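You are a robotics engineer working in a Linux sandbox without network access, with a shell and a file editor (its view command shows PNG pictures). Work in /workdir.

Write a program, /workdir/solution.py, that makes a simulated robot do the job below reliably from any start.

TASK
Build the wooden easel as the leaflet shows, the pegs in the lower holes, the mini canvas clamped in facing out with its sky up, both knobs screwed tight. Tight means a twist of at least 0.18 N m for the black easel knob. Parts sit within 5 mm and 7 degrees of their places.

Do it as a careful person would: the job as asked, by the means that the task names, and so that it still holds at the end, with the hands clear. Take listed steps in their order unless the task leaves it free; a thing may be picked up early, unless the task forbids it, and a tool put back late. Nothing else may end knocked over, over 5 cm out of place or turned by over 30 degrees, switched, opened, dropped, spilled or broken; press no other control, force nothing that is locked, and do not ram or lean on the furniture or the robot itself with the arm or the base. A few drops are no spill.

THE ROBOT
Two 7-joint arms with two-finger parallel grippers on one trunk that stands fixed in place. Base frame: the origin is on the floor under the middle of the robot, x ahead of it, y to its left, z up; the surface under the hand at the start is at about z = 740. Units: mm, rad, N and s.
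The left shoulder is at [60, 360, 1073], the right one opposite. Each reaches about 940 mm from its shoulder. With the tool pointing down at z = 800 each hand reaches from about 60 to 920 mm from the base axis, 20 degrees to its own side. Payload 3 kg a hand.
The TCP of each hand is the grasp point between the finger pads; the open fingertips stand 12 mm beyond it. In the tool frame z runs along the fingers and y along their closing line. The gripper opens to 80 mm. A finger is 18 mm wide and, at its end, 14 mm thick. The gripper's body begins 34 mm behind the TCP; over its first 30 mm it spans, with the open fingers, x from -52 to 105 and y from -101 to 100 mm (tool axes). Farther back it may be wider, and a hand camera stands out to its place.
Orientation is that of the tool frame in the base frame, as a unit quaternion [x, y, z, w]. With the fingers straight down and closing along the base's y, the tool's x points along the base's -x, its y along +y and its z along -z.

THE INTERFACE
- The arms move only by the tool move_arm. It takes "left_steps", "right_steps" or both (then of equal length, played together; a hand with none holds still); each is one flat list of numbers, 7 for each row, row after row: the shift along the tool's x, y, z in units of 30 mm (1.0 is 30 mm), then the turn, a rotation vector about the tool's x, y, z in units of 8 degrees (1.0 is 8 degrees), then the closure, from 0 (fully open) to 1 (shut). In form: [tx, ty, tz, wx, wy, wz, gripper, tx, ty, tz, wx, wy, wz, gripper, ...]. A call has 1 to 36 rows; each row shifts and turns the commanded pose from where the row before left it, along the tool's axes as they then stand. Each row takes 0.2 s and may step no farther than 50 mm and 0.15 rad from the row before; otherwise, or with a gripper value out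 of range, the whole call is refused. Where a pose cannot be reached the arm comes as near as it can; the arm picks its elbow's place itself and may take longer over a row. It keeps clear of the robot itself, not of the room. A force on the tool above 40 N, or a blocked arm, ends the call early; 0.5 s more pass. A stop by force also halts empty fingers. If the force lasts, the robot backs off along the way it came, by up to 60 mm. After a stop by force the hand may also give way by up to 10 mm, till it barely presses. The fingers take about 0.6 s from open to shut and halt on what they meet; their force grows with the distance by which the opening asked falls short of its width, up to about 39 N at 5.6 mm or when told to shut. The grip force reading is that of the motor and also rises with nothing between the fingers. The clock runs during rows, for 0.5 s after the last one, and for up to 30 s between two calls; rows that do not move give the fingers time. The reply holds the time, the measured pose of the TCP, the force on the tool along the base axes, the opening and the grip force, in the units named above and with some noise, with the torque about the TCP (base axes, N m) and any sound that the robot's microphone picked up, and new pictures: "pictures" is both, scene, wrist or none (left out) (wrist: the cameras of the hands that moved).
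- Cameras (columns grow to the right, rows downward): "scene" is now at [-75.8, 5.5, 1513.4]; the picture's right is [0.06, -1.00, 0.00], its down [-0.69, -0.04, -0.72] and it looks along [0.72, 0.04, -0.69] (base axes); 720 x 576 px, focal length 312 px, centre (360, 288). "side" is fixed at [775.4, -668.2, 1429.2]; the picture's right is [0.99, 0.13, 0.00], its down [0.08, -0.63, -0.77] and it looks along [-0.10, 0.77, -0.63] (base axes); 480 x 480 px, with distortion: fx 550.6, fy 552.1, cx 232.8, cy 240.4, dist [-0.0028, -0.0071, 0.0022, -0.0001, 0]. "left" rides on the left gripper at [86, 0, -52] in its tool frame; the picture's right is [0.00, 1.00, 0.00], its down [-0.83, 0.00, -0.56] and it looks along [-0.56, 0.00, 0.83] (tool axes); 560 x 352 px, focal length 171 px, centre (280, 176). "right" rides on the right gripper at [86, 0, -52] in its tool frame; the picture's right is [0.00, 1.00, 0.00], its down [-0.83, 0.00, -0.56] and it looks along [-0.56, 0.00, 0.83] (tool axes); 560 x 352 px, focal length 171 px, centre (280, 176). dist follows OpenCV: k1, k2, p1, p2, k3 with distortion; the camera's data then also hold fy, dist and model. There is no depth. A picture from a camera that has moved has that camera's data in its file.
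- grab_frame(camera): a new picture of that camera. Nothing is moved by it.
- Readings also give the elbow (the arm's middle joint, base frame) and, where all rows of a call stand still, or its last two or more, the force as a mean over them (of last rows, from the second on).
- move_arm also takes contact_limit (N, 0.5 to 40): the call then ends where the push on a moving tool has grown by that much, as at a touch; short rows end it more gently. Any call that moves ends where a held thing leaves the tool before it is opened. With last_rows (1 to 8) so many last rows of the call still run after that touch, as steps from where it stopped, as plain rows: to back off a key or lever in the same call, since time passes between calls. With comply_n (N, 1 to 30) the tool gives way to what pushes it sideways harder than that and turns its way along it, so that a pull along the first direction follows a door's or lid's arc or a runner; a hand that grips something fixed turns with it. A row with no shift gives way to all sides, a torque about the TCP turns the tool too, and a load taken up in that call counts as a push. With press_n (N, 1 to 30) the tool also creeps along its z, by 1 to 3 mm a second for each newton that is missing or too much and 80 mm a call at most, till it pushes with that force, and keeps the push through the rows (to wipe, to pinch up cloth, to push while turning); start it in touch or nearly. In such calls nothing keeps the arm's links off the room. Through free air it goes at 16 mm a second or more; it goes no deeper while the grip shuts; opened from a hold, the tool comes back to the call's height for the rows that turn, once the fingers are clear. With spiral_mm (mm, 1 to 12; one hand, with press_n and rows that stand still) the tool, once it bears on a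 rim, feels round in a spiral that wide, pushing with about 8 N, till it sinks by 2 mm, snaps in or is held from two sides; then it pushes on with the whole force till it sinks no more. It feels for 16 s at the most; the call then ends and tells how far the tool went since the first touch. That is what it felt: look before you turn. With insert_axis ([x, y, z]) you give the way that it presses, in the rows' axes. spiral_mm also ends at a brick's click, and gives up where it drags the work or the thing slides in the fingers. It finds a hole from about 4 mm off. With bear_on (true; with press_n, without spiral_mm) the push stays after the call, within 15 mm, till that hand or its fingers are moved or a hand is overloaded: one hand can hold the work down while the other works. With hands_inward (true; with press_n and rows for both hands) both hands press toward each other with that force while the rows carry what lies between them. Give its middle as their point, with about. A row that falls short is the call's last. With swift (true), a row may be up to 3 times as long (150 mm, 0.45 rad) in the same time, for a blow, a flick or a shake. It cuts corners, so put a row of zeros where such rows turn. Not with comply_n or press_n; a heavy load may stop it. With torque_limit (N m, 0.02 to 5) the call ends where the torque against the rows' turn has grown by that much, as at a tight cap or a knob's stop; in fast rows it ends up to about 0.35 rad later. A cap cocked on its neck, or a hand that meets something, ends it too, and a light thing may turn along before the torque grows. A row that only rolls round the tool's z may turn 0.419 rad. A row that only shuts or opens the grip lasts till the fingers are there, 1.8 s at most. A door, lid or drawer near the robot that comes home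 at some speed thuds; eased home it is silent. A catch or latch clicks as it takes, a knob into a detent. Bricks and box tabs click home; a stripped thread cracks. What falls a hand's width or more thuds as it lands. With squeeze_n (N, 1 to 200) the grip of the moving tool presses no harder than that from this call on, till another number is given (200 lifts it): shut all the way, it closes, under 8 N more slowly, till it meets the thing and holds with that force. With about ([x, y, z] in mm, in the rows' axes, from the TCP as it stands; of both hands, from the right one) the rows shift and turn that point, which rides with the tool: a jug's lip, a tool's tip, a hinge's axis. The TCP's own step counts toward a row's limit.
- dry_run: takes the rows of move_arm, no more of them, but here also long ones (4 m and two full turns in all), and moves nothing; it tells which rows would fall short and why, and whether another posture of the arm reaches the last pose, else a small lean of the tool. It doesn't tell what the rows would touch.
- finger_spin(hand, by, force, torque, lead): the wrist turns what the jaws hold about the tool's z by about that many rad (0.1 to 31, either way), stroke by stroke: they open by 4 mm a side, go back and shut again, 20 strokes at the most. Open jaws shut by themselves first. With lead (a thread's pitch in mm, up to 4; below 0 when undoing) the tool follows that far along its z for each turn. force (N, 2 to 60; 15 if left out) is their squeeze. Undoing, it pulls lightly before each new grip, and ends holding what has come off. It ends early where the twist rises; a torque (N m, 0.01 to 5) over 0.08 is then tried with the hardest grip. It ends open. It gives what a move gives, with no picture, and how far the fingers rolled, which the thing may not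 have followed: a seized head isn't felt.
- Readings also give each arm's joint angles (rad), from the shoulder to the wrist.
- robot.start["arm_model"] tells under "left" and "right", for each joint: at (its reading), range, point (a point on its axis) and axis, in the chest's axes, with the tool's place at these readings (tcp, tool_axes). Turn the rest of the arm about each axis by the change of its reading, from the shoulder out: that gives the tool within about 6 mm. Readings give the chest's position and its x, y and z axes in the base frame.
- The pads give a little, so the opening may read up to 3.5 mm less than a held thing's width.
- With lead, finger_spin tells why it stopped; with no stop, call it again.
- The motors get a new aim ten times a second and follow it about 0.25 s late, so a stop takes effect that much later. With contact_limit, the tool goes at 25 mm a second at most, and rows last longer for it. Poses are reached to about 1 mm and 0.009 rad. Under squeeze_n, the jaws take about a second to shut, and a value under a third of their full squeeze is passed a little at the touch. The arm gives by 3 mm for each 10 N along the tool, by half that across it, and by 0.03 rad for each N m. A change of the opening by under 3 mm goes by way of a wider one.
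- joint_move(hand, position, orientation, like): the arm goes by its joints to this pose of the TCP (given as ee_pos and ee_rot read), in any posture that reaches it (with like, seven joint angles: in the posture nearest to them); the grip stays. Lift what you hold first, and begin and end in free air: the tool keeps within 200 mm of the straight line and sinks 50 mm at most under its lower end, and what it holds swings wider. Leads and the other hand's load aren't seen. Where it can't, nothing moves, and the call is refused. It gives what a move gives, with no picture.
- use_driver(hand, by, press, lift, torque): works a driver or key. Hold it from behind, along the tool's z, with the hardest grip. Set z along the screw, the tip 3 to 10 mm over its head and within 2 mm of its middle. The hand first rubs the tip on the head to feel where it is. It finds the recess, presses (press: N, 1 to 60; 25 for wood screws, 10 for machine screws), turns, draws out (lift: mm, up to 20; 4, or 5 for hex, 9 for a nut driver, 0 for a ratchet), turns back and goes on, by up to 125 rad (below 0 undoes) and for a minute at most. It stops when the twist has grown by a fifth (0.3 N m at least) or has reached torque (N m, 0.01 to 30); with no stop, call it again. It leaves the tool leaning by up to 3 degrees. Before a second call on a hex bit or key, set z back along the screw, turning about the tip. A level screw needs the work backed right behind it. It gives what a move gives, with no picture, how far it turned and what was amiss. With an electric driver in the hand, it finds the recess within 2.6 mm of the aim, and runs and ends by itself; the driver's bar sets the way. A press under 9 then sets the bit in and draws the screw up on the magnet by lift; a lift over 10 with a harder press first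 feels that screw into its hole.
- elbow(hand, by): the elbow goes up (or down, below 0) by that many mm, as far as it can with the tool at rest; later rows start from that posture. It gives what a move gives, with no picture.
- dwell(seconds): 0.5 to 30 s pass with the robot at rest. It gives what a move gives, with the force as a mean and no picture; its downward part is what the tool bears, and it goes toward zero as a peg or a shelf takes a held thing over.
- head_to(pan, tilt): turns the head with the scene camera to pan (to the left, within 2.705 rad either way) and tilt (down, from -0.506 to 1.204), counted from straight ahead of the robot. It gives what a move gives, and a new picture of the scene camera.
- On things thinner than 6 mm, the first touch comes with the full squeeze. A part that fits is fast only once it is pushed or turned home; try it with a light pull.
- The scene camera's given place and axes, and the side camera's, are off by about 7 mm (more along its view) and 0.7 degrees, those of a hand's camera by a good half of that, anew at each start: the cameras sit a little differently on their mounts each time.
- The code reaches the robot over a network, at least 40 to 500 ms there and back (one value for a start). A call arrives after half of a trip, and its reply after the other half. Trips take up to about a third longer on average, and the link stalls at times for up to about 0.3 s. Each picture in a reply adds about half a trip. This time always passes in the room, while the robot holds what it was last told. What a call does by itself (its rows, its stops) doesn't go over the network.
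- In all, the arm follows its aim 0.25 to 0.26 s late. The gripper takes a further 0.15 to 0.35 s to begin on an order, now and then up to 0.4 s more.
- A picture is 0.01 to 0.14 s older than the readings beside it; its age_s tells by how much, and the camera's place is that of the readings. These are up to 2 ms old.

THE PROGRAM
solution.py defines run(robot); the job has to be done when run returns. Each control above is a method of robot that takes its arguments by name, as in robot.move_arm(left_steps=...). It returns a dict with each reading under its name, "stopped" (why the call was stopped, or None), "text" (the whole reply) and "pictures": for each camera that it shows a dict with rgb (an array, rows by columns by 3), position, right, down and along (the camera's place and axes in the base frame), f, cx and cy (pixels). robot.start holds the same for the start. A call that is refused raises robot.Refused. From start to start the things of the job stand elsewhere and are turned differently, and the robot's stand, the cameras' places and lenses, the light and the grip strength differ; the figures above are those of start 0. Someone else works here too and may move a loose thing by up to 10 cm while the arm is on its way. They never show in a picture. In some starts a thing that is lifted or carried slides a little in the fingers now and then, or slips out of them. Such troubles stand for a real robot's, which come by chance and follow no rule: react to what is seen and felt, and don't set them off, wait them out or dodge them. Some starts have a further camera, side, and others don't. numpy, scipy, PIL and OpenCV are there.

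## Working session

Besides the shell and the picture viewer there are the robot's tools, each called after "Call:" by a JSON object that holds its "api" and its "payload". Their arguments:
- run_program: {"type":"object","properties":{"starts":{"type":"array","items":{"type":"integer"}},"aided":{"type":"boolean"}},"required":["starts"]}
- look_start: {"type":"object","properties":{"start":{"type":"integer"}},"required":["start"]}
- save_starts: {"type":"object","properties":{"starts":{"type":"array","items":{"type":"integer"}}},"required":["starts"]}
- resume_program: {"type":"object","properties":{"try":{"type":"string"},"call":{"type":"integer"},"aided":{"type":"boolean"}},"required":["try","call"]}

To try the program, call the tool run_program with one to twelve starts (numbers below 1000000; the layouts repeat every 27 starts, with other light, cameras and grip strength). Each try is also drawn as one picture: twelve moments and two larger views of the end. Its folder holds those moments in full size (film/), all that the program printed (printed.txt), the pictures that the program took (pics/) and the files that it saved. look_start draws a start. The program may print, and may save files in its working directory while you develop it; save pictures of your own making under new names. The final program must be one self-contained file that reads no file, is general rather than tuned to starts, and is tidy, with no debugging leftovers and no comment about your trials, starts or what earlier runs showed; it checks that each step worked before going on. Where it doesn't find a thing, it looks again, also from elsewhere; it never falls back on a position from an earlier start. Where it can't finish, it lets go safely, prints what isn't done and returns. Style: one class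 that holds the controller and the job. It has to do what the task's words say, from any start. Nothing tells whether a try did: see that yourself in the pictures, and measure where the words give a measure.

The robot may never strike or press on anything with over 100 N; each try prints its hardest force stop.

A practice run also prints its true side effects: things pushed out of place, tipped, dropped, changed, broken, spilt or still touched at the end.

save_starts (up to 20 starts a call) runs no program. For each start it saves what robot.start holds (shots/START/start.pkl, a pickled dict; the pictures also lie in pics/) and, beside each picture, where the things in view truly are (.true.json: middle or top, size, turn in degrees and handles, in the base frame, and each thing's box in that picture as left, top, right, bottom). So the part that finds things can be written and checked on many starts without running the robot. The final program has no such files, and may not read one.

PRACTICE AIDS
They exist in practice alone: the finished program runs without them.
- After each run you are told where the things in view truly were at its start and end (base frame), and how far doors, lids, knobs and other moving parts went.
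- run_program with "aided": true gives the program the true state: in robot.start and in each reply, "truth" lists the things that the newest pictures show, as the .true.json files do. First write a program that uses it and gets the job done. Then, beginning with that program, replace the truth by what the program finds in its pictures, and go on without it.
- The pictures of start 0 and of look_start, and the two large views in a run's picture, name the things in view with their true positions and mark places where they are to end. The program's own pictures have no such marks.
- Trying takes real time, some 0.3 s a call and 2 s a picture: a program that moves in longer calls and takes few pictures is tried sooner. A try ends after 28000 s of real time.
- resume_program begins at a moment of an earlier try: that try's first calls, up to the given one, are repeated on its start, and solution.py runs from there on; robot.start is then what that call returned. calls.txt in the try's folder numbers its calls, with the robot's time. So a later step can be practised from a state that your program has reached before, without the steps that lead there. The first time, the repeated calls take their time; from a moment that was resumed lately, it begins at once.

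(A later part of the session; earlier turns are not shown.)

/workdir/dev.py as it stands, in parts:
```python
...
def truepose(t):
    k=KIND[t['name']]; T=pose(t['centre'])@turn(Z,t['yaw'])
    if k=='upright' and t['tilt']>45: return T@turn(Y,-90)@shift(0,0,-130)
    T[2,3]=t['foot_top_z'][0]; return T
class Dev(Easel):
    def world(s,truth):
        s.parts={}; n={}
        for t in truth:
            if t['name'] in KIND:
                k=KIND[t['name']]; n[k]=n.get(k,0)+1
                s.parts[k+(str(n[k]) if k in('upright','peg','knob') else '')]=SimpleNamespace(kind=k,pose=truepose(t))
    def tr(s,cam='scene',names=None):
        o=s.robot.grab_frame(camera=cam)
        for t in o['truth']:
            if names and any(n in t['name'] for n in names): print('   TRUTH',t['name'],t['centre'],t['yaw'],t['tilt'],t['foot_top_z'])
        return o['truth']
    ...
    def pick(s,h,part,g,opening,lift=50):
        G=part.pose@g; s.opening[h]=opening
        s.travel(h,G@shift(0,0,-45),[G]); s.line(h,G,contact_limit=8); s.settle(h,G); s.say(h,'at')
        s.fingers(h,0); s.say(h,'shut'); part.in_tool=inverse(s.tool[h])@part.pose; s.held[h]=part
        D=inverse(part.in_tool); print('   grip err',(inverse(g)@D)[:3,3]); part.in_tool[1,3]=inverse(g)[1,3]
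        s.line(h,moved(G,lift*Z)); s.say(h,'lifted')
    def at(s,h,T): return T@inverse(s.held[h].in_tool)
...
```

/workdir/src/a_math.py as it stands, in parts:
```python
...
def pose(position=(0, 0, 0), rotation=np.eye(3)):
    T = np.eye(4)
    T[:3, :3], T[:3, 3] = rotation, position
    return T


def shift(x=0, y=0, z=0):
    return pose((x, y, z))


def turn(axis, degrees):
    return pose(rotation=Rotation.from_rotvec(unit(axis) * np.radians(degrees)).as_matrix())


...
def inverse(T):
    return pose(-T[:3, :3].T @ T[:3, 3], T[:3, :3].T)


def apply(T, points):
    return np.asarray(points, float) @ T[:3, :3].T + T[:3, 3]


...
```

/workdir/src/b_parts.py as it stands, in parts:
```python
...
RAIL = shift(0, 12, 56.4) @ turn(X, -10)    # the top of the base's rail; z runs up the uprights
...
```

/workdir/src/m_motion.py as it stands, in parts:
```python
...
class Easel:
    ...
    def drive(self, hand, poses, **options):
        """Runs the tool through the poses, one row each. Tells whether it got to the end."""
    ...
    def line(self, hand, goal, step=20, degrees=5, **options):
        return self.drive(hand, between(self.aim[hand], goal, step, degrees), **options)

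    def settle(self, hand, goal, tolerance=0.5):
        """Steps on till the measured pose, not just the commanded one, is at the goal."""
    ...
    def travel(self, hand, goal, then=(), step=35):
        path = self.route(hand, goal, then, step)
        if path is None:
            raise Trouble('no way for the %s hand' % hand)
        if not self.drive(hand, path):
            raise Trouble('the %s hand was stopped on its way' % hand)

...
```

Call:
{"api": "run_program", "payload": {"starts": [27,28,29,30,31,32,33,34], "aided": true}}

```text
start 27: the program ran to its end; ended at 152 s after 103 calls; force stops 0; side effects: none; picture: runs/013_start27/film.png
truly, at the start (base frame, mm): easel base middle [800.0, 64.0, 770.0], turned -90.0 degrees; easel upright middle [559.0, 66.0, 748.0], turned 87.0 degrees; ledge peg middle [731.0, -98.0, 764.0], turned -132.0 degrees; easel upright middle [676.0, 37.0, 748.0], turned 91.0 degrees; ledge peg middle [798.0, -120.0, 764.0], turned -162.0 degrees; brush trough middle [586.0, 340.0, 747.0], turned -89.0 degrees; canvas ledge middle [671.0, 336.0, 751.0], turned -90.0 degrees; dark canvas clamp middle [750.0, 328.0, 751.0], turned 83.0 degrees; crown rail middle [908.0, 277.0, 746.0], turned -53.0 degrees; mini canvas middle [755.0, -250.0, 815.0], turned -110.0 degrees; black easel knob middle [612.0, -234.0, 782.0], turned -64.0 degrees; black easel knob middle [633.0, -277.0, 782.0], turned -64.0 degrees; fittings block middle [604.0, -216.0, 760.0], turned -64.0 degrees; slotted canvas block middle [755.0, -250.0, 757.0], turned -110.0 degrees; black canvas cradle middle [632.0, -467.0, 748.0], turned -90.0 degrees; black canvas cradle middle [632.0, -537.0, 748.0], turned -90.0 degrees
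truly, at the end (base frame, mm): easel base middle [800.0, 64.0, 770.0], turned -90.0 degrees; easel upright middle [561.0, 65.0, 748.0], turned 87.0 degrees; ledge peg middle [731.0, -98.0, 764.0], turned -132.0 degrees; easel upright middle [677.0, 37.0, 748.0], turned 91.0 degrees; ledge peg middle [798.0, -120.0, 764.0], turned -162.0 degrees; brush trough middle [584.0, 341.0, 747.0], turned -89.0 degrees; canvas ledge middle [670.0, 336.0, 751.0], turned -90.0 degrees; dark canvas clamp middle [750.0, 330.0, 751.0], turned 83.0 degrees; crown rail middle [908.0, 277.0, 746.0], turned -53.0 degrees; mini canvas middle [755.0, -250.0, 815.0], turned -110.0 degrees; black easel knob middle [612.0, -234.0, 782.0], turned -64.0 degrees; black easel knob middle [633.0, -277.0, 782.0], turned -64.0 degrees; black canvas cradle middle [632.0, -467.0, 748.0], turned -90.0 degrees; black canvas cradle middle [632.0, -537.0, 748.0], turned -90.0 degrees; fittings block middle [604.0, -216.0, 760.0], turned -64.0 degrees; long molding middle [595.0, -693.0, 757.0], turned -90.0 degrees
upright1 w 15.4 f 32.8 | [ 0.69 -0.25 -0.2 ] y-29 t90 | [ 0.09 -0.21  0.3 ] y-46 t90 | [ 0.21  0.1  -0.01] y-111 t90 | [ 0.22 -0.    0.47] y-111 t90 | [-1.11 -0.23  0.29] y-116 t90
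upright2 w 15.5 f 32.7 | [ 0.   -0.04  0.5 ] y-5 t90 | [-0.39 -0.63 -0.3 ] y-3 t90 | [-0.31 -0.22 -0.09] y-3 t90 | [-0.3   0.19  0.5 ] y-352 t90 | [-0.82 -0.03  0.41] y-355 t90
trough w 5.8 f 32.5 | [ 0.29  0.48 -0.39] y0 t0 | [-0.31  0.46  0.01] y0 t0 | [-0.09  0.17  0.31] y0 t0 | [-0.41  0.46 -0.29] y0 t0 | [ 0.97  0.83 -0.75] y0 t0
ledge w 9.0 f 33.0 | [ 0.5 -0.3 -0. ] y0 t0 | [-0.4  0.4 -0.2] y0 t0 | [ 1.  -0.3  0.7] y0 t0 | [-0.27  0.53  0.53] y0 t0 | [0.8  0.39 1.1 ] y0 t0
clamp w 52.7 f 33.5 | [-0.05  0.3  -0.  ] y0 t0 | [-0.31 -0.26 -0.3 ] y0 t0 | [-0.29  0.02  0.4 ] y0 t0 | [0.38 0.46 1.  ] y0 t0 | [0.44 0.35 0.4 ] y0 t0

start 28: the program ran to its end; ended at 132 s after 104 calls; force stops 0; side effects: none; picture: runs/013_start28/film.png
truly, at the start (base frame, mm): easel base middle [781.0, -15.0, 770.0], turned -76.0 degrees; easel upright middle [581.0, 3.0, 748.0], turned 95.0 degrees; ledge peg middle [850.0, -177.0, 764.0], turned -3.0 degrees; easel upright middle [639.0, 3.0, 748.0], turned 86.0 degrees; ledge peg middle [691.0, -288.0, 764.0], turned -72.0 degrees; brush trough middle [588.0, 294.0, 747.0], turned 76.0 degrees; canvas ledge middle [690.0, 275.0, 751.0], turned -90.0 degrees; dark canvas clamp middle [772.0, 282.0, 751.0], turned -89.0 degrees; crown rail middle [832.0, 280.0, 746.0], turned -92.0 degrees; mini canvas middle [806.0, -298.0, 815.0], turned -76.0 degrees; black easel knob middle [547.0, -306.0, 782.0], turned -91.0 degrees; black easel knob middle [546.0, -354.0, 782.0], turned -91.0 degrees; fittings block middle [547.0, -286.0, 760.0], turned -91.0 degrees; slotted canvas block middle [806.0, -298.0, 757.0], turned -76.0 degrees
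truly, at the end (base frame, mm): easel base middle [781.0, -15.0, 770.0], turned -76.0 degrees; easel upright middle [581.0, 2.0, 748.0], turned 95.0 degrees; ledge peg middle [850.0, -177.0, 764.0], turned -3.0 degrees; easel upright middle [641.0, 1.0, 748.0], turned 86.0 degrees; ledge peg middle [691.0, -288.0, 764.0], turned -72.0 degrees; brush trough middle [577.0, 373.0, 747.0], turned 77.0 degrees; canvas ledge middle [689.0, 275.0, 751.0], turned -90.0 degrees; dark canvas clamp middle [774.0, 282.0, 751.0], turned -89.0 degrees; crown rail middle [829.0, 280.0, 746.0], turned -92.0 degrees; mini canvas middle [806.0, -298.0, 815.0], turned -76.0 degrees; black easel knob middle [547.0, -306.0, 782.0], turned -91.0 degrees; black easel knob middle [546.0, -354.0, 782.0], turned -91.0 degrees; leaflet middle [1047.0, 90.0, 873.0], turned -98.0 degrees; fittings block middle [547.0, -286.0, 760.0], turned -91.0 degrees; black canvas cradle middle [632.0, -517.0, 748.0], turned -90.0 degrees; black canvas cradle middle [632.0, -587.0, 748.0], turned -90.0 degrees
upright1 w 15.3 f 35.7 | [-0.21 -1.02  2.  ] y-97 t90 | [ 0.69 -0.94  2.5 ] y-96 t90 | [-0.77 -1.48  1.8 ] y-101 t90 | [ 0.42 -0.05  2.29] y-97 t90 | [-0.06 -0.71  1.42] y-97 t90
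upright2 w 15.5 f 35.8 | [ 0.46 -0.64  0.19] y-5 t90 | [-0.12 -0.29 -0.4 ] y-2 t90 | [-0.16 -0.89 -0.2 ] y-8 t90 | [ 0.65 -0.86 -0.01] y-349 t90 | [ 0.23 -0.92  0.2 ] y2 t90
trough w 5.3 f 35.8 | [ 0.42 -0.15 -0.51] y0 t0 | [0.15 0.43 0.19] y0 t0 | [ 0.2  -0.2  -0.71] y0 t0 | [ 0.42  0.23 -0.24] y0 t0 | [-0.2   0.3   0.21] y0 t0
ledge w 9.0 f 36.1 | [0.45 0.7  0.01] y0 t0 | [0.21 0.99 1.01] y0 t0 | [0.28 0.5  0.11] y0 t0 | [ 0.13 -0.1   0.6 ] y0 t0 | [0.45 0.04 1.36] y0 t0
clamp w 52.5 f 35.9 | [ 0.51  0.76 -0.7 ] y0 t0 | [ 0.22 -0.05 -0.8 ] y0 t0 | [-0.31 -0.06 -0.4 ] y0 t0 | [0.72 0.3  2.7 ] y0 t0 | [-0.61 -0.22  3.2 ] y0 t0

start 29: the program ran to its end; ended at 119 s after 103 calls; force stops 1, the hardest at 40 N; side effects: none; picture: runs/013_start29/film.png
truly, at the start (base frame, mm): easel base middle [777.0, -17.0, 770.0], turned -7.0 degrees; easel upright middle [573.0, 68.0, 748.0], turned 88.0 degrees; ledge peg middle [669.0, -202.0, 764.0], turned 76.0 degrees; easel upright middle [620.0, -6.0, 748.0], turned 87.0 degrees; ledge peg middle [836.0, -141.0, 764.0], turned 123.0 degrees; brush trough middle [608.0, 369.0, 747.0], turned -94.0 degrees; canvas ledge middle [695.0, 217.0, 751.0], turned -90.0 degrees; dark canvas clamp middle [784.0, 244.0, 751.0], turned -86.0 degrees; crown rail middle [900.0, 222.0, 746.0], turned -55.0 degrees; mini canvas middle [797.0, -249.0, 815.0], turned -123.0 degrees; black easel knob middle [616.0, -313.0, 782.0], turned -86.0 degrees; black easel knob middle [619.0, -361.0, 782.0], turned -86.0 degrees; fittings block middle [614.0, -293.0, 760.0], turned -86.0 degrees; slotted canvas block middle [797.0, -249.0, 757.0], turned -123.0 degrees; black canvas cradle middle [632.0, -517.0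, 748.0], turned -90.0 degrees
truly, at the end (base frame, mm): easel base middle [777.0, -17.0, 770.0], turned -7.0 degrees; easel upright middle [573.0, 69.0, 748.0], turned 88.0 degrees; ledge peg middle [669.0, -202.0, 764.0], turned 76.0 degrees; easel upright middle [620.0, -5.0, 748.0], turned 87.0 degrees; ledge peg middle [836.0, -141.0, 764.0], turned 123.0 degrees; brush trough middle [609.0, 368.0, 747.0], turned -94.0 degrees; canvas ledge middle [695.0, 218.0, 751.0], turned -90.0 degrees; dark canvas clamp middle [783.0, 243.0, 751.0], turned -86.0 degrees; crown rail middle [900.0, 222.0, 746.0], turned -55.0 degrees; mini canvas middle [797.0, -249.0, 815.0], turned -123.0 degrees; black easel knob middle [616.0, -313.0, 782.0], turned -86.0 degrees; black easel knob middle [619.0, -361.0, 782.0], turned -86.0 degrees; fittings block middle [614.0, -293.0, 760.0], turned -86.0 degrees; black canvas cradle middle [632.0, -517.0, 748.0], turned -90.0 degrees; black canvas cradle middle [632.0, -587.0, 748.0], turned -90.0 degrees; leaflet middle [1053.0, -97.0, 873.0], turned -83.0 degrees
upright1 w 15.5 f 33.1 | [-0.3   0.11 -0.1 ] y158 t90 | [ 0.29 -0.21 -0.3 ] y125 t90 | [-0.   -0.02 -0.  ] y130 t90 | [0.01 0.09 0.09] y74 t90 | [ 0.5   0.08 -0.3 ] y-84 t90
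upright2 w 14.7 f 32.8 | [ 0.23  0.49 -0.2 ] y-347 t90 | [ 0.22  0.29 -0.1 ] y-17 t90 | [0.73 0.56 0.2 ] y-26 t90 | [0.66 0.07 0.38] y-19 t90 | [-0.04 -0.22  0.21] y-315 t90
trough w 5.3 f 33.6 | [ 0.33  0.38 -0.4 ] y0 t0 | [-0.14  0.81  0.6 ] y0 t0 | [0.17 0.18 0.6 ] y0 t0 | [0.01 0.8  0.5 ] y0 t0 | [ 0.25 -0.12  0.3 ] y0 t0
ledge w 8.6 f 33.4 | [ 0.23 -0.63  0.17] y0 t0 | [-0.07 -0.53  0.67] y0 t0 | [-0.57 -0.23  0.27] y0 t0 | [-0.09  0.52  0.81] y0 t0 | [-1.16 -0.22  0.47] y0 t0
clamp w 53.1 f 33.1 | [ 0.41 -0.08 -0.7 ] y0 t0 | [ 0.11 -0.1  -0.7 ] y0 t0 | [-0.05 -0.71 -1.  ] y0 t0 | [ 0.66 -0.76 -0.99] y0 t0 | [-0.11  0.   -0.9 ] y0 t0

start 30: the program ran to its end; ended at 127 s after 104 calls; force stops 0; side effects: none; picture: runs/013_start30/film.png
truly, at the start (base frame, mm): easel base middle [778.0, -4.0, 770.0], turned 77.0 degrees; easel upright middle [576.0, -18.0, 748.0], turned 98.0 degrees; ledge peg middle [548.0, -209.0, 764.0], turned 82.0 degrees; easel upright middle [645.0, -15.0, 748.0], turned 89.0 degrees; ledge peg middle [650.0, -184.0, 764.0], turned -1.0 degrees; brush trough middle [585.0, 405.0, 747.0], turned -75.0 degrees; canvas ledge middle [698.0, 289.0, 751.0], turned -88.0 degrees; dark canvas clamp middle [820.0, 254.0, 751.0], turned -82.0 degrees; crown rail middle [892.0, 276.0, 746.0], turned 91.0 degrees; mini canvas middle [737.0, -315.0, 815.0], turned -63.0 degrees; black easel knob middle [615.0, -323.0, 782.0], turned -84.0 degrees; black easel knob middle [620.0, -371.0, 782.0], turned -84.0 degrees; fittings block middle [613.0, -303.0, 760.0], turned -84.0 degrees; slotted canvas block middle [737.0, -315.0, 757.0], turned -63.0 degrees
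truly, at the end (base frame, mm): easel base middle [778.0, -4.0, 770.0], turned 77.0 degrees; easel upright middle [547.0, 57.0, 748.0], turned 135.0 degrees; ledge peg middle [548.0, -209.0, 764.0], turned 82.0 degrees; easel upright middle [646.0, -14.0, 748.0], turned 89.0 degrees; ledge peg middle [650.0, -184.0, 764.0], turned -1.0 degrees; brush trough middle [583.0, 403.0, 747.0], turned -75.0 degrees; canvas ledge middle [696.0, 290.0, 751.0], turned -88.0 degrees; dark canvas clamp middle [820.0, 254.0, 751.0], turned -82.0 degrees; crown rail middle [892.0, 276.0, 746.0], turned 91.0 degrees; mini canvas middle [737.0, -315.0, 815.0], turned -63.0 degrees; black easel knob middle [615.0, -323.0, 782.0], turned -84.0 degrees; black easel knob middle [620.0, -371.0, 782.0], turned -84.0 degrees; leaflet middle [1061.0, -11.0, 873.0], turned -98.0 degrees; fittings block middle [613.0, -303.0, 760.0], turned -84.0 degrees; black canvas cradle middle [632.0, -517.0, 748.0], turned -90.0 degrees; black canvas cradle middle [632.0, -587.0, 748.0], turned -90.0 degrees
upright1 w 15.1 f 41.3 | [ 0.16 -0.38 -0.1 ] y-21 t90 | [-0.57 -0.28  0.1 ] y-46 t90 | [-1.01 -0.06 -0.2 ] y-13 t90 | [-0.32  0.15 -0.6 ] y-191 t90 | [-0.27 -0.34  0.01] y-166 t90
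upright2 w 15.3 f 41.4 | [0.5  0.18 0.2 ] y-48 t90 | [ 0.53  1.08 -0.8 ] y-14 t90 | [ 0.32  0.99 -0.4 ] y-40 t90 | [ 0.91  0.58 -0.6 ] y-319 t90 | [ 0.1  -0.11 -1.2 ] y-281 t90
trough w 5.1 f 41.1 | [ 0.21 -0.07 -0.7 ] y0 t0 | [ 0.61  0.35 -0.3 ] y0 t0 | [-0.29 -0.52 -0.2 ] y0 t0 | [ 0.27  0.17 -0.15] y0 t0 | [-0.08 -0.93  0.44] y0 t0
ledge w 8.7 f 41.2 | [ 0.15  0.24 -0.56] y0 t0 | [-0.22  0.26  0.87] y0 t0 | [0.44 0.08 1.26] y0 t0 | [0.79 0.09 0.87] y0 t0 | [-0.24 -0.64 -0.03] y0 t0
clamp w 52.6 f 41.1 | [ 0.04 -0.3   0.5 ] y0 t0 | [ 0.24 -0.27 -0.4 ] y0 t0 | [ 0.63 -0.32  0.6 ] y0 t0 | [ 0.  -0.   0.2] y0 t0 | [-0.51  0.64  1.  ] y0 t0

start 31: the program ran to its end; ended at 144 s after 104 calls; force stops 0; side effects: none; picture: runs/013_start31/film.png
truly, at the start (base frame, mm): easel base middle [754.0, 5.0, 770.0], turned -98.0 degrees; easel upright middle [591.0, 20.0, 748.0], turned 91.0 degrees; ledge peg middle [745.0, -166.0, 764.0], turned -158.0 degrees; easel upright middle [628.0, 0.0, 748.0], turned 90.0 degrees; ledge peg middle [904.0, -90.0, 764.0], turned -46.0 degrees; brush trough middle [589.0, 270.0, 747.0], turned 97.0 degrees; canvas ledge middle [699.0, 293.0, 751.0], turned -86.0 degrees; dark canvas clamp middle [797.0, 282.0, 751.0], turned -83.0 degrees; crown rail middle [904.0, 203.0, 746.0], turned 88.0 degrees; mini canvas middle [864.0, -299.0, 815.0], turned -65.0 degrees; black easel knob middle [649.0, -324.0, 782.0], turned -55.0 degrees; black easel knob middle [676.0, -364.0, 782.0], turned -55.0 degrees; fittings block middle [637.0, -308.0, 760.0], turned -55.0 degrees
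truly, at the end (base frame, mm): easel base middle [754.0, 5.0, 770.0], turned -98.0 degrees; easel upright middle [595.0, 20.0, 748.0], turned 92.0 degrees; ledge peg middle [745.0, -166.0, 764.0], turned -158.0 degrees; easel upright middle [629.0, 0.0, 748.0], turned 90.0 degrees; ledge peg middle [904.0, -90.0, 764.0], turned -46.0 degrees; brush trough middle [590.0, 268.0, 747.0], turned 97.0 degrees; canvas ledge middle [698.0, 292.0, 751.0], turned -86.0 degrees; dark canvas clamp middle [797.0, 281.0, 751.0], turned -83.0 degrees; crown rail middle [904.0, 203.0, 746.0], turned 88.0 degrees; mini canvas middle [864.0, -299.0, 815.0], turned -65.0 degrees; black easel knob middle [649.0, -324.0, 782.0], turned -55.0 degrees; black easel knob middle [676.0, -364.0, 782.0], turned -55.0 degrees; leaflet middle [1056.0, 15.0, 873.0], turned -97.0 degrees; black canvas cradle middle [632.0, -517.0, 748.0], turned -90.0 degrees; fittings block middle [637.0, -308.0, 760.0], turned -55.0 degrees; black canvas cradle middle [632.0, -587.0, 748.0], turned -90.0 degrees
upright1 w 0.1 f 32.3 | [ 1.05 -2.05 15.16] y0 t90 | [ 0.4  -1.43 74.95] y0 t90 | [100.05 -41.22 135.31] y0 t90 | [-97.52 -43.89 164.33] y0 t90 | [-0.12 -2.07 45.65] y0 t90
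upright2 w 0.0 f 33.2 | [-1.13  0.21 14.41] y0 t90 | [-1.53  0.48 74.71] y0 t90 | [ 78.05  -5.94 133.85] y-34 t90 | [-100.59  -40.44  164.69] y0 t90 | [-1.23 -0.01 43.81] y0 t90
trough w 5.3 f 43.1 | [ 0.32 -0.16 -0.3 ] y0 t0 | [ 0.14 -0.29  0.  ] y0 t0 | [ 0.81 -0.26  0.54] y0 t0 | [ 0.3  -0.11  0.09] y0 t0 | [ 0.93 -0.53 -0.9 ] y0 t0
ledge w 8.9 f 43.0 | [-0.01 -0.23 -0.53] y0 t0 | [ 0.34 -0.2   0.07] y0 t0 | [ 0.49 -0.19 -0.03] y0 t0 | [ 1.15 -0.73 -0.4 ] y0 t0 | [ 0.68 -0.15 -0.1 ] y0 t0
clamp w 52.8 f 43.3 | [-0.31 -0.85 -0.8 ] y0 t0 | [ 0.11 -1.01 -0.1 ] y0 t0 | [-0.78 -0.3  -0.7 ] y0 t0 | [-0.14 -0.43 -1.3 ] y0 t0 | [ 0.3  -0.17 -0.6 ] y0 t0

start 32: the program ran to its end; ended at 128 s after 103 calls; force stops 0; side effects: none; picture: runs/013_start32/film.png
truly, at the start (base frame, mm): easel base middle [794.0, 25.0, 770.0], turned 88.0 degrees; easel upright middle [576.0, 27.0, 748.0], turned 89.0 degrees; ledge peg middle [584.0, -152.0, 764.0], turned -68.0 degrees; easel upright middle [632.0, 12.0, 748.0], turned 91.0 degrees; ledge peg middle [533.0, -88.0, 764.0], turned -13.0 degrees; brush trough middle [592.0, 309.0, 747.0], turned -81.0 degrees; canvas ledge middle [688.0, 286.0, 751.0], turned -92.0 degrees; dark canvas clamp middle [781.0, 300.0, 751.0], turned -82.0 degrees; crown rail middle [883.0, 356.0, 746.0], turned -90.0 degrees; mini canvas middle [786.0, -275.0, 815.0], turned -53.0 degrees; black easel knob middle [650.0, -311.0, 782.0], turned -88.0 degrees; black easel knob middle [652.0, -359.0, 782.0], turned -88.0 degrees; fittings block middle [649.0, -291.0, 760.0], turned -88.0 degrees; slotted canvas block middle [786.0, -275.0, 757.0], turned -53.0 degrees
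truly, at the end (base frame, mm): easel base middle [794.0, 25.0, 770.0], turned 88.0 degrees; easel upright middle [576.0, 26.0, 748.0], turned 89.0 degrees; ledge peg middle [584.0, -152.0, 764.0], turned -68.0 degrees; easel upright middle [632.0, 13.0, 748.0], turned 91.0 degrees; ledge peg middle [533.0, -88.0, 764.0], turned -13.0 degrees; brush trough middle [592.0, 309.0, 747.0], turned -81.0 degrees; canvas ledge middle [687.0, 285.0, 751.0], turned -92.0 degrees; dark canvas clamp middle [779.0, 303.0, 751.0], turned -82.0 degrees; crown rail middle [883.0, 356.0, 746.0], turned -90.0 degrees; mini canvas middle [786.0, -275.0, 815.0], turned -53.0 degrees; black easel knob middle [650.0, -311.0, 782.0], turned -88.0 degrees; black easel knob middle [652.0, -359.0, 782.0], turned -88.0 degrees; black canvas cradle middle [632.0, -517.0, 748.0], turned -90.0 degrees; fittings block middle [649.0, -291.0, 760.0], turned -88.0 degrees; black canvas cradle middle [632.0, -587.0, 748.0], turned -90.0 degrees
upright1 w 15.2 f 42.9 | [-0.08  0.59 -0.11] y-32 t90 | [0.32 0.3  0.38] y-67 t90 | [ 0.41  0.39 -0.1 ] y-70 t90 | [0.13 0.5  0.28] y-304 t90 | [-1.53 -0.28 -0.07] y-275 t90
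upright2 w 15.5 f 43.2 | [0.79 0.61 0.2 ] y1 t90 | [-0.01  0.49 -0.7 ] y69 t90 | [-0.1   0.09  0.7 ] y117 t90 | [ 0.52  0.73 -0.04] y110 t90 | [ 0.32  0.72 -0.14] y105 t90
trough w 5.5 f 42.9 | [ 0.2  -0.    0.21] y0 t0 | [-0.2   0.64  0.41] y0 t0 | [-0.92  0.7  -0.18] y0 t0 | [-0.02  0.89 -0.25] y0 t0 | [-0.36  0.95  0.15] y0 t0
ledge w 8.9 f 42.9 | [ 0.53 -0.67 -0.07] y0 t0 | [ 0.68 -0.38  0.73] y0 t0 | [-0.27 -0.45  0.84] y0 t0 | [0.46 0.24 0.73] y0 t0 | [ 0.17 -0.04  0.47] y0 t0
clamp w 52.8 f 43.1 | [-0.77 -0.2  -0.2 ] y0 t0 | [-0.75  0.3   0.4 ] y0 t0 | [-0.37  0.47  0.3 ] y0 t0 | [-0.02  0.91  0.9 ] y0 t0 | [-1.05  0.17  0.7 ] y0 t0

start 33: the program ran to its end; ended at 127 s after 104 calls; force stops 0; side effects: none; picture: runs/013_start33/film.png
truly, at the start (base frame, mm): easel base middle [795.0, 28.0, 770.0], turned 91.0 degrees; easel upright middle [575.0, 24.0, 748.0], turned 99.0 degrees; ledge peg middle [773.0, -164.0, 764.0], turned -67.0 degrees; easel upright middle [628.0, 0.0, 748.0], turned 90.0 degrees; ledge peg middle [720.0, -134.0, 764.0], turned -174.0 degrees; brush trough middle [617.0, 289.0, 747.0], turned 88.0 degrees; canvas ledge middle [707.0, 285.0, 751.0], turned -91.0 degrees; dark canvas clamp middle [778.0, 270.0, 751.0], turned -90.0 degrees; crown rail middle [858.0, 294.0, 746.0], turned 100.0 degrees; mini canvas middle [795.0, -309.0, 815.0], turned -103.0 degrees; black easel knob middle [625.0, -336.0, 782.0], turned -61.0 degrees; black easel knob middle [649.0, -378.0, 782.0], turned -61.0 degrees; fittings block middle [616.0, -318.0, 760.0], turned -61.0 degrees; slotted canvas block middle [795.0, -309.0, 757.0], turned -103.0 degrees; black canvas cradle middle [632.0, -517.0, 748.0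], turned -90.0 degrees; black canvas cradle middle [632.0, -587.0, 748.0], turned -90.0 degrees
truly, at the end (base frame, mm): easel base middle [795.0, 28.0, 770.0], turned 91.0 degrees; easel upright middle [574.0, 24.0, 748.0], turned 99.0 degrees; ledge peg middle [773.0, -164.0, 764.0], turned -67.0 degrees; easel upright middle [627.0, 1.0, 748.0], turned 90.0 degrees; ledge peg middle [720.0, -134.0, 764.0], turned -174.0 degrees; brush trough middle [615.0, 288.0, 747.0], turned 88.0 degrees; canvas ledge middle [708.0, 284.0, 751.0], turned -91.0 degrees; dark canvas clamp middle [777.0, 271.0, 751.0], turned -90.0 degrees; crown rail middle [858.0, 294.0, 746.0], turned 100.0 degrees; mini canvas middle [795.0, -309.0, 815.0], turned -103.0 degrees; black easel knob middle [625.0, -336.0, 782.0], turned -61.0 degrees; black easel knob middle [649.0, -378.0, 782.0], turned -61.0 degrees; fittings block middle [616.0, -318.0, 760.0], turned -61.0 degrees; leaflet middle [1032.0, -29.0, 873.0], turned -83.0 degrees; black canvas cradle middle [632.0, -517.0, 748.0], turned -90.0 degrees; black canvas cradle middle [632.0, -587.0, 748.0], turned -90.0 degrees
upright1 w 15.6 f 21.7 | [ 1.27 -0.41 -0.49] y39 t90 | [ 0.33 -0.15  0.2 ] y346 t90 | [ 0.5  -0.03 -0.19] y337 t90 | [1.72 0.57 0.61] y41 t90 | [0.11 0.51 0.41] y84 t90
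upright2 w 15.6 f 22.2 | [-0.4 -0.2  0.3] y-11 t90 | [0.3 0.6 0.2] y-79 t90 | [-0.37  0.1  -0.04] y-80 t90 | [ 0.14 -0.2  -0.34] y-84 t90 | [-0.08  0.61 -0.83] y-93 t90
trough w 5.9 f 22.0 | [ 1.39 -0.35 -0.1 ] y0 t0 | [ 0.28 -0.51  0.4 ] y0 t0 | [-0.04 -0.33 -0.11] y0 t0 | [ 0.77 -0.57  0.13] y0 t0 | [ 0.05 -0.73 -0.11] y0 t0
ledge w 8.5 f 22.2 | [0.13 0.17 0.47] y0 t0 | [-0.31 -0.39 -0.1 ] y0 t0 | [-0.09  0.13 -0.47] y0 t0 | [-0.04 -0.67 -0.37] y0 t0 | [0.07 0.02 0.23] y0 t0
clamp w 52.8 f 22.0 | [-0.5  0.5  0.1] y0 t0 | [ 0.5  0.7 -0.7] y0 t0 | [ 0.   0.6 -0.3] y0 t0 | [ 0.53 -0.28  2.2 ] y0 t0 | [ 0.3  -0.15  1.9 ] y0 t0

start 34: the program ran to its end; ended at 124 s after 103 calls; force stops 0; side effects: none; picture: runs/013_start34/film.png
truly, at the start (base frame, mm): easel base middle [787.0, -18.0, 770.0], turned 59.0 degrees; easel upright middle [550.0, -63.0, 748.0], turned 93.0 degrees; ledge peg middle [940.0, -242.0, 764.0], turned -116.0 degrees; easel upright middle [607.0, -83.0, 748.0], turned 93.0 degrees; ledge peg middle [680.0, -268.0, 764.0], turned 164.0 degrees; brush trough middle [577.0, 255.0, 747.0], turned -82.0 degrees; canvas ledge middle [690.0, 308.0, 751.0], turned -81.0 degrees; dark canvas clamp middle [786.0, 254.0, 751.0], turned -96.0 degrees; crown rail middle [903.0, 232.0, 746.0], turned -100.0 degrees; mini canvas middle [761.0, -271.0, 815.0], turned -74.0 degrees; black easel knob middle [617.0, -347.0, 782.0], turned -97.0 degrees; black easel knob middle [611.0, -394.0, 782.0], turned -97.0 degrees; fittings block middle [619.0, -327.0, 760.0], turned -97.0 degrees; slotted canvas block middle [761.0, -271.0, 757.0], turned -74.0 degrees; black canvas cradle middle [632.0, -517.0, 748.0], turned -90.0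 degrees
truly, at the end (base frame, mm): easel base middle [787.0, -18.0, 770.0], turned 59.0 degrees; easel upright middle [551.0, -64.0, 748.0], turned 93.0 degrees; ledge peg middle [940.0, -242.0, 764.0], turned -116.0 degrees; easel upright middle [607.0, -82.0, 748.0], turned 93.0 degrees; ledge peg middle [680.0, -268.0, 764.0], turned 164.0 degrees; brush trough middle [576.0, 255.0, 747.0], turned -82.0 degrees; canvas ledge middle [711.0, 301.0, 751.0], turned -82.0 degrees; dark canvas clamp middle [786.0, 256.0, 751.0], turned -95.0 degrees; crown rail middle [903.0, 232.0, 746.0], turned -100.0 degrees; mini canvas middle [761.0, -271.0, 815.0], turned -74.0 degrees; black easel knob middle [617.0, -347.0, 782.0], turned -97.0 degrees; black easel knob middle [611.0, -394.0, 782.0], turned -97.0 degrees; leaflet middle [1061.0, 31.0, 873.0], turned -88.0 degrees; fittings block middle [619.0, -327.0, 760.0], turned -97.0 degrees; black canvas cradle middle [632.0, -517.0, 748.0], turned -90.0 degrees; black canvas cradle middle [632.0, -587.0, 748.0], turned -90.0 degrees
upright1 w 15.5 f 41.6 | [0.49 0.22 0.1 ] y344 t90 | [1.19 0.26 0.2 ] y337 t90 | [0.36 0.94 0.1 ] y238 t90 | [ 0.54 -0.25 -0.52] y237 t90 | [ 0.2   0.13 -0.3 ] y227 t90
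upright2 w 15.1 f 42.3 | [ 0.41 -0.48 -0.09] y56 t90 | [ 0.18  0.31 -0.4 ] y4 t90 | [-0.11  0.19  0.2 ] y0 t90 | [ 0.31 -0.38  0.51] y56 t90 | [ 0.78 -0.16 -0.17] y80 t90
trough w 5.3 f 42.4 | [-1.06 -0.06  0.05] y0 t0 | [-0.68  0.51  0.1 ] y0 t0 | [-0.77  0.99  0.15] y0 t0 | [-0.63  0.62 -0.1 ] y0 t0 | [-0.3   0.55  0.65] y0 t0
ledge w 8.6 f 41.8 | [-0.04  0.37  0.07] y0 t0 | [-0.6   0.39  0.47] y0 t0 | [-0.22  0.55  0.47] y0 t0 | [-0.01  0.78  0.14] y0 t0 | [  5.84 -22.56  67.62] y0 t0 | STOP stopped in row 7 (left hand): the held thing left the tool; the commanded pose is now the measured one at [665.6 302.1 836.3] w 0.1 {'name': 'canvas ledge', 'centre': [711.0, 301.0, 751.0], 'size': [220.0, 53.0, 23.0], 'yaw': -81.0, 'tilt': 0, 'foot_top_z': [740.0, 763.0]} 004], [-0.0001, 1.0, -0.0003], [0.0004, 0.0003, 1.0]]
head pan, tilt: [-0.009, 0.703]
heard: thud
stopped in row 7 (left hand): the held thing left the tool; the commanded pose is now the measured one
clamp w 52.6 f 42.1 | [-0.16  0.46 -0.4 ] y0 t0 | [ 0.21 -0.1  -0.3 ] y0 t0 | [0.12 0.29 0.4 ] y0 t0 | [ 0.21 -0.05 -0.7 ] y0 t0 | [-0.63  0.32 -0.11] y0 t1
```

```bash
cd /workdir
cat > e3.py <<'EOF'
def run(robot):
    s=Dev(robot); s.world(s.tr('scene')+s.tr('left')); P=s.parts; h='left'
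    for k in list(P):
        if k[:-1] in('upright','peg','knob') or k=='crown': del P[k]
    P['upright1']=SimpleNamespace(kind='upright',pose=pose((679,601,748))@turn(Y,-90)@shift(0,0,-130))
    P['upright2']=SimpleNamespace(kind='upright',pose=pose((680,539,748))@turn(Y,-90)@shift(0,0,-130))
    b=P['base']; B=b.pose; say=s.say; s.say=lambda *a:None
    u=P['upright2']; g=shift(0,0,112)@turn(Y,-90)@shift(0,0,-8)@turn(Z,180)@turn(Y,28)
    s.pick(h,u,g,30)
    S=B@RAIL@shift(60,0,0)@turn(Z,180)
    G=s.at(h,S@shift(0,0,20)); s.travel(h,G,[s.at(h,S@shift(0,0,-30))],step=25)
    foot=lambda:(inverse(S)@s.tool[h]@u.in_tool)[:3,3]
    axis=(u.in_tool[:3,:3]@[0,0,-1]).tolist()
    for off,w in(((0,0),6),((1.5,0),6),((0,1.5),6),((-1.5,-1.5),6),((2.5,-1),8),((-1,2.5),8)):
        G=s.at(h,S@shift(*off,3)); s.line(h,G); s.settle(h,G)
        s.line(h,s.at(h,S@shift(*off,-10)),step=4,contact_limit=3); a=foot(); t=s.reply['t']
        if a[2]>-3: s.drive(h,[s.aim[h]]*2,press_n=9,spiral_mm=w,insert_axis=axis)
        print(off,w,'touch',a,'after',foot(),'dt',round(s.reply['t']-t,1),s.force[h],s.reply['text'].split('\n')[-1][:80])
        f=foot(); ok=s.line(h,s.at(h,S@shift(f[0],f[1],5)),step=4,contact_limit=6)
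        tt=s.tr('left'); print('     out',ok,foot(),[(t['centre'],t['yaw']) for t in tt if t['name'] in('easel base',)],[apply(inverse(s.tool[h]@u.in_tool),t['centre']) for t in tt if t['name']=='easel upright' and t['centre'][2]>800])
        if not ok: break
EOF
cat src/a_math.py src/b_parts.py src/m_motion.py dev.py e3.py > solution.py; python -c "import solution"
```

```text
(no output)
```

Call:
{"api": "resume_program", "payload": {"try": "012_start0", "call": 63, "aided": true}}

```text
start 0: the program ran to its end; ended at 193 s after 25 calls; force stops 0; side effects: ez post1 is still touched; picture: runs/014_start0/film.png
truly, at the start (base frame, mm): easel base middle [800.0, 64.0, 770.0], turned -90.0 degrees; easel upright middle [559.0, 66.0, 748.0], turned 87.0 degrees; ledge peg middle [731.0, -98.0, 764.0], turned -132.0 degrees; easel upright middle [676.0, 37.0, 748.0], turned 91.0 degrees; ledge peg middle [798.0, -120.0, 764.0], turned -162.0 degrees; brush trough middle [586.0, 340.0, 747.0], turned -89.0 degrees; canvas ledge middle [671.0, 336.0, 751.0], turned -90.0 degrees; dark canvas clamp middle [750.0, 328.0, 751.0], turned 83.0 degrees; crown rail middle [908.0, 277.0, 746.0], turned -53.0 degrees; mini canvas middle [755.0, -250.0, 815.0], turned -110.0 degrees; black easel knob middle [612.0, -234.0, 782.0], turned -64.0 degrees; black easel knob middle [633.0, -277.0, 782.0], turned -64.0 degrees; fittings block middle [604.0, -216.0, 760.0], turned -64.0 degrees; slotted canvas block middle [755.0, -250.0, 757.0], turned -110.0 degrees; black canvas cradle middle [632.0, -467.0, 748.0], turned -90.0 degrees; black canvas cradle middle [632.0, -537.0, 748.0], turned -90.0 degrees
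truly, at the end (base frame, mm): easel base middle [605.0, 7.0, 770.0], turned -91.0 degrees; easel upright middle [679.0, 601.0, 748.0], turned 0.0 degrees; ledge peg middle [731.0, -98.0, 764.0], turned -132.0 degrees; easel upright middle [632.0, -54.0, 896.0], turned -91.0 degrees; ledge peg middle [798.0, -120.0, 764.0], turned -162.0 degrees; brush trough middle [586.0, 340.0, 747.0], turned -89.0 degrees; canvas ledge middle [671.0, 336.0, 751.0], turned -90.0 degrees; dark canvas clamp middle [750.0, 328.0, 751.0], turned 83.0 degrees; crown rail middle [873.0, 280.0, 746.0], turned -53.0 degrees; mini canvas middle [755.0, -250.0, 815.0], turned -110.0 degrees; black easel knob middle [612.0, -234.0, 782.0], turned -64.0 degrees; black easel knob middle [633.0, -277.0, 782.0], turned -64.0 degrees; fittings block middle [604.0, -216.0, 760.0], turned -64.0 degrees; slotted canvas block middle [755.0, -250.0, 757.0], turned -110.0 degrees; black canvas cradle middle [632.0, -467.0, 748.0], turned -90.0 degrees; black canvas cradle middle [632.0, -537.0, 748.0], turned -90.0 degrees
   grip err [-0.09  0.2   0.18]
(0, 0) 6 touch [  0.32  -0.16 -10.81] after [  0.32  -0.16 -10.81] dt 0.0 [-0.1 -0.5 -0.4] head pan, tilt: [0.061, 0.761]
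     out True [ 0.29 -0.54  3.98] [([609.0, 9.0, 770.0], -90.0)] [array([  0.16,  -0.09, 129.79])]
(1.5, 0) 6 touch [ 1.41  0.19 -0.5 ] after [  1.76   2.97 -31.68] dt 19.5 [4.  6.  6.3] head pan, tilt: [0.061, 0.761]
     out False [ -3.56   5.77 -31.08] [([605.0, 7.0, 770.0], -91.0)] [array([ -0.86,   0.26, 132.06])]
```

```bash
cd /workdir && python - <<'EOF'
s=open('e3.py').read()
a=s.index("    for off,w in")
s=s[:a]+'''    def cornered(p,a): return S@pose(p)@turn((-1,1,0),a)@shift(-8,-8,0)
    for off in((0,0),(1.5,0),(0,1.5),(-1.5,-1.5),(2,-1),(-1,2),(2,2),(-2,0),(0,-2)):
        off=np.array([*off,0.]); t=s.reply['t']; A=10
        corner=lambda:apply(inverse(S)@s.tool[h]@u.in_tool,(8,8,0))
        G=s.at(h,cornered(off+(5,5,3),A)); s.line(h,G)
        s.line(h,s.at(h,cornered(off+(5,5,-3),A)),step=2,contact_limit=2); a=corner()
        s.line(h,s.at(h,cornered(off+(10.5,10.5,a[2]),A)),step=2); b=corner(); Fb=S[:3,:3].T@s.force[h]
        s.line(h,s.at(h,cornered(off+(10.5,10.5,a[2]-1),0)),step=3,degrees=2); c=corner(); Fc=S[:3,:3].T@s.force[h]
        s.line(h,s.at(h,cornered(off+(10,10,-10),0)),step=3,contact_limit=6); d=corner(); Fd=S[:3,:3].T@s.force[h]
        print(off,'touch',a,'slid',b,Fb,'straight',c,Fc,'in',d,Fd,'dt',round(s.reply['t']-t,1))
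        f=foot(); ok=s.line(h,s.at(h,S@shift(f[0],f[1],6)),step=4,contact_limit=6)
        tt=s.tr('left'); print('     out',ok,foot(),[(t['centre'],t['yaw']) for t in tt if t['name'] in('easel base',)],[apply(inverse(s.tool[h]@u.in_tool),t['centre']) for t in tt if t['name']=='easel upright' and t['centre'][2]>800])
        S=truepose([t for t in tt if t['name']=='easel base'][0])@RAIL@shift(60,0,0)@turn(Z,180)
        if not ok: break
'''
open('e3.py','w').write(s)
EOF
cat src/a_math.py src/b_parts.py src/m_motion.py dev.py e3.py > solution.py; python -c "import solution"
```

```text
(no output)
```

Call:
{"api": "resume_program", "payload": {"try": "012_start0", "call": 63, "aided": true}}

```text
start 0: the program ran to its end; ended at 255 s after 72 calls; force stops 0; side effects: ez post1 is still touched; picture: runs/015_start0/film.png
truly, at the start (base frame, mm): easel base middle [800.0, 64.0, 770.0], turned -90.0 degrees; easel upright middle [559.0, 66.0, 748.0], turned 87.0 degrees; ledge peg middle [731.0, -98.0, 764.0], turned -132.0 degrees; easel upright middle [676.0, 37.0, 748.0], turned 91.0 degrees; ledge peg middle [798.0, -120.0, 764.0], turned -162.0 degrees; brush trough middle [586.0, 340.0, 747.0], turned -89.0 degrees; canvas ledge middle [671.0, 336.0, 751.0], turned -90.0 degrees; dark canvas clamp middle [750.0, 328.0, 751.0], turned 83.0 degrees; crown rail middle [908.0, 277.0, 746.0], turned -53.0 degrees; mini canvas middle [755.0, -250.0, 815.0], turned -110.0 degrees; black easel knob middle [612.0, -234.0, 782.0], turned -64.0 degrees; black easel knob middle [633.0, -277.0, 782.0], turned -64.0 degrees; fittings block middle [604.0, -216.0, 760.0], turned -64.0 degrees; slotted canvas block middle [755.0, -250.0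, 757.0], turned -110.0 degrees; black canvas cradle middle [632.0, -467.0, 748.0], turned -90.0 degrees; black canvas cradle middle [632.0, -537.0, 748.0], turned -90.0 degrees
truly, at the end (base frame, mm): easel base middle [608.0, 9.0, 770.0], turned -90.0 degrees; easel upright middle [679.0, 601.0, 748.0], turned 0.0 degrees; ledge peg middle [731.0, -98.0, 764.0], turned -132.0 degrees; easel upright middle [644.0, -47.0, 930.0], turned -90.0 degrees; ledge peg middle [798.0, -120.0, 764.0], turned -162.0 degrees; brush trough middle [586.0, 340.0, 747.0], turned -89.0 degrees; canvas ledge middle [671.0, 336.0, 751.0], turned -90.0 degrees; dark canvas clamp middle [750.0, 328.0, 751.0], turned 83.0 degrees; crown rail middle [873.0, 280.0, 746.0], turned -53.0 degrees; mini canvas middle [755.0, -250.0, 815.0], turned -110.0 degrees; black easel knob middle [612.0, -234.0, 782.0], turned -64.0 degrees; black easel knob middle [633.0, -277.0, 782.0], turned -64.0 degrees; fittings block middle [604.0, -216.0, 760.0], turned -64.0 degrees; slotted canvas block middle [755.0, -250.0, 757.0], turned -110.0 degrees; black canvas cradle middle [632.0, -467.0, 748.0], turned -90.0 degrees; black canvas cradle middle [632.0, -537.0, 748.0], turned -90.0 degrees
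.23  6.05 -1.68] slid [ 9.84  9.22 -0.73] [-1.3  -0.32  2.8 ] straight [10.36  9.24 -2.42] [-1.4  -1.65  1.61] in [10.34  8.88 -9.83] [-1.3  -1.55 -0.13] dt 8.8
     out True [2.81 0.65 5.33] [([609.0, 9.0, 770.0], -90.0)] [array([  0.24,  -0.37, 130.24])]
[1.5 0.  0. ] touch [ 7.09  4.86 -1.86] slid [11.18  9.71 -1.41] [-1.4  -1.25  1.54] straight [11.67  9.17 -2.84] [ 0.4  -1.23 -1.81] in [ 11.22   8.83 -10.25] [ 0.1   0.12 -1.04] dt 9.2
     out True [3.02 0.51 6.36] [([609.0, 9.0, 770.0], -90.0)] [array([  1.35,   0.29, 130.19])]
[0.  1.5 0. ] touch [ 5.23  6.02 -1.88] slid [ 9.99 10.43 -1.06] [-0.8  -1.15  1.52] straight [11.65  9.63 -2.55] [-0.1  -2.9   1.42] in [11.23  9.6  -9.83] [ 1.8  -3.36  1.1 ] dt 9.8
     out True [3.02 0.84 4.95] [([609.0, 9.0, 770.0], -90.0)] [array([  0.54,   0.26, 130.44])]
[-1.5 -1.5  0. ] touch [ 3.73  2.93 -1.53] slid [ 8.41  8.64 -2.04] [-0.2  -0.86 -0.86] straight [ 8.49  8.99 -0.17] [-0.2   1.44  4.72] in [ 8.69  8.25 -0.35] [ 0.6  -0.06  0.21] dt 9.5
     out True [1.72 0.08 5.24] [([609.0, 9.0, 770.0], -90.0)] [array([  0.42,  -0.37, 130.5 ])]
[ 2. -1.  0.] touch [ 7.39  4.25 -1.99] slid [12.69  9.13 -0.93] [ 0.4  -0.24 -0.77] straight [11.88  9.5  -1.89] [-1.4  -0.46  3.74] in [11.82  9.23 -9.69] [ 0.1  -0.13 -0.18] dt 9.7
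     out True [4.24 0.78 5.69] [([609.0, 9.0, 770.0], -90.0)] [array([  0.81,  -0.  , 129.7 ])]
[-1.  2.  0.] touch [ 4.35  6.41 -2.16] slid [ 9.53 10.24 -1.22] [-0.2  -0.83  1.06] straight [10.36 11.47 -0.63] [ 0.6  -2.72  5.86] in [ 9.76 12.28 -0.11] [-0.8  -0.1   1.14] dt 9.2
     out True [2.1  4.43 5.07] [([608.0, 9.0, 770.0], -90.0)] [array([  0.9 ,  -0.32, 129.98])]
[2. 2. 0.] touch [ 7.53  7.43 -2.54] slid [10.7  10.07 -1.31] [-0.   -2.81  1.92] straight [12.21 12.67 -0.37] [ 1.2  -0.56  6.6 ] in [12.83 11.83 -0.31] [ 0.9  -0.41  2.31] dt 9.4
     out True [3.17 4.53 5.64] [([608.0, 9.0, 770.0], -90.0)] [array([  0.75,  -0.81, 130.4 ])]
[-2.  0.  0.] touch [ 2.21  5.6  -2.04] slid [ 7.85  9.27 -1.32] [-0.2 -1.6  1.3] straight [ 9.63  9.76 -0.68] [ 2.1  -0.06  6.  ] in [10.04  9.57 -0.67] [ 0.5  -0.76  1.45] dt 9.3
     out True [1.02 2.69 5.28] [([608.0, 9.0, 770.0], -90.0)] [array([  1.35,  -0.4 , 130.12])]
[ 0. -2.  0.] touch [ 3.78  3.94 -2.06] slid [11.75  8.44 -2.33] [-0.4  -1.56 -0.23] straight [11.76  8.42 -3.57] [ 1.8  -0.03 -0.2 ] in [11.05  7.67 -9.75] [-0.5  -0.61 -0.6 ] dt 9.5
     out True [ 3.98 -0.64  5.4 ] [([608.0, 9.0, 770.0], -90.0)] [array([  0.81,   0.19, 130.33])]
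```

```bash
cd /workdir && python - <<'EOF'
s=open('e3.py').read()
a=s.index("    def cornered")
s=s[:a]+'''    def cornered(p,a): return S@pose(p)@turn((-1,1,0),a)@shift(-8,-8,0)
    for off in((0,0),(2,2),(-1.5,-1.5),(2,-1),(-1,2),(-2,0),(0,-2),(2.5,0),(0,2.5),(-2,-2),(3,3)):
        off=np.array([*off,0.]); t=s.reply['t']; A=12
        corner=lambda:apply(inverse(S)@s.tool[h]@u.in_tool,(8,8,0))
        G=s.at(h,cornered(off+(4.5,4.5,3),A)); s.line(h,G)
        s.line(h,s.at(h,cornered(off+(4.5,4.5,-4),A)),step=2,contact_limit=2); a=corner()
        s.line(h,s.at(h,cornered(off+(11,11,a[2]-0.5),A)),step=2); b=corner(); Fb=S[:3,:3].T@s.force[h]
        s.line(h,s.at(h,cornered(off+(11,11,-6),A)),step=2,contact_limit=3); b2=corner()
        s.line(h,s.at(h,cornered((b2[0],b2[1],b2[2]-1.5),0)),step=3,degrees=2); c=corner(); Fc=S[:3,:3].T@s.force[h]
        s.line(h,s.at(h,cornered((c[0],c[1],-12),0)),step=3,contact_limit=6); d=corner(); Fd=S[:3,:3].T@s.force[h]
        print(off[:2],'touch',a[2].round(1),'slid',b,Fb.round(1),'deep',b2[2].round(1),'str',c,'in',d,Fd.round(1),'dt',round(s.reply['t']-t,1))
        f=foot(); ok=s.line(h,s.at(h,S@shift(f[0],f[1],6)),step=4,contact_limit=6)
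        tt=s.tr('left'); print('     out',ok,[(t['centre'],t['yaw']) for t in tt if t['name'] in('easel base',)])
        S=truepose([t for t in tt if t['name']=='easel base'][0])@RAIL@shift(60,0,0)@turn(Z,180)
        if d[2]<-8: u.in_tool=turn(Y,np.degrees((f[0]-.3)/112)*np.sign(u.in_tool[1,1]))@u.in_tool; print('     rezeroed',f,foot())
        if not ok: break
'''
open('e3.py','w').write(s)
EOF
cat src/a_math.py src/b_parts.py src/m_motion.py dev.py e3.py > solution.py; python -c "import solution"
```

```text
(no output)
```

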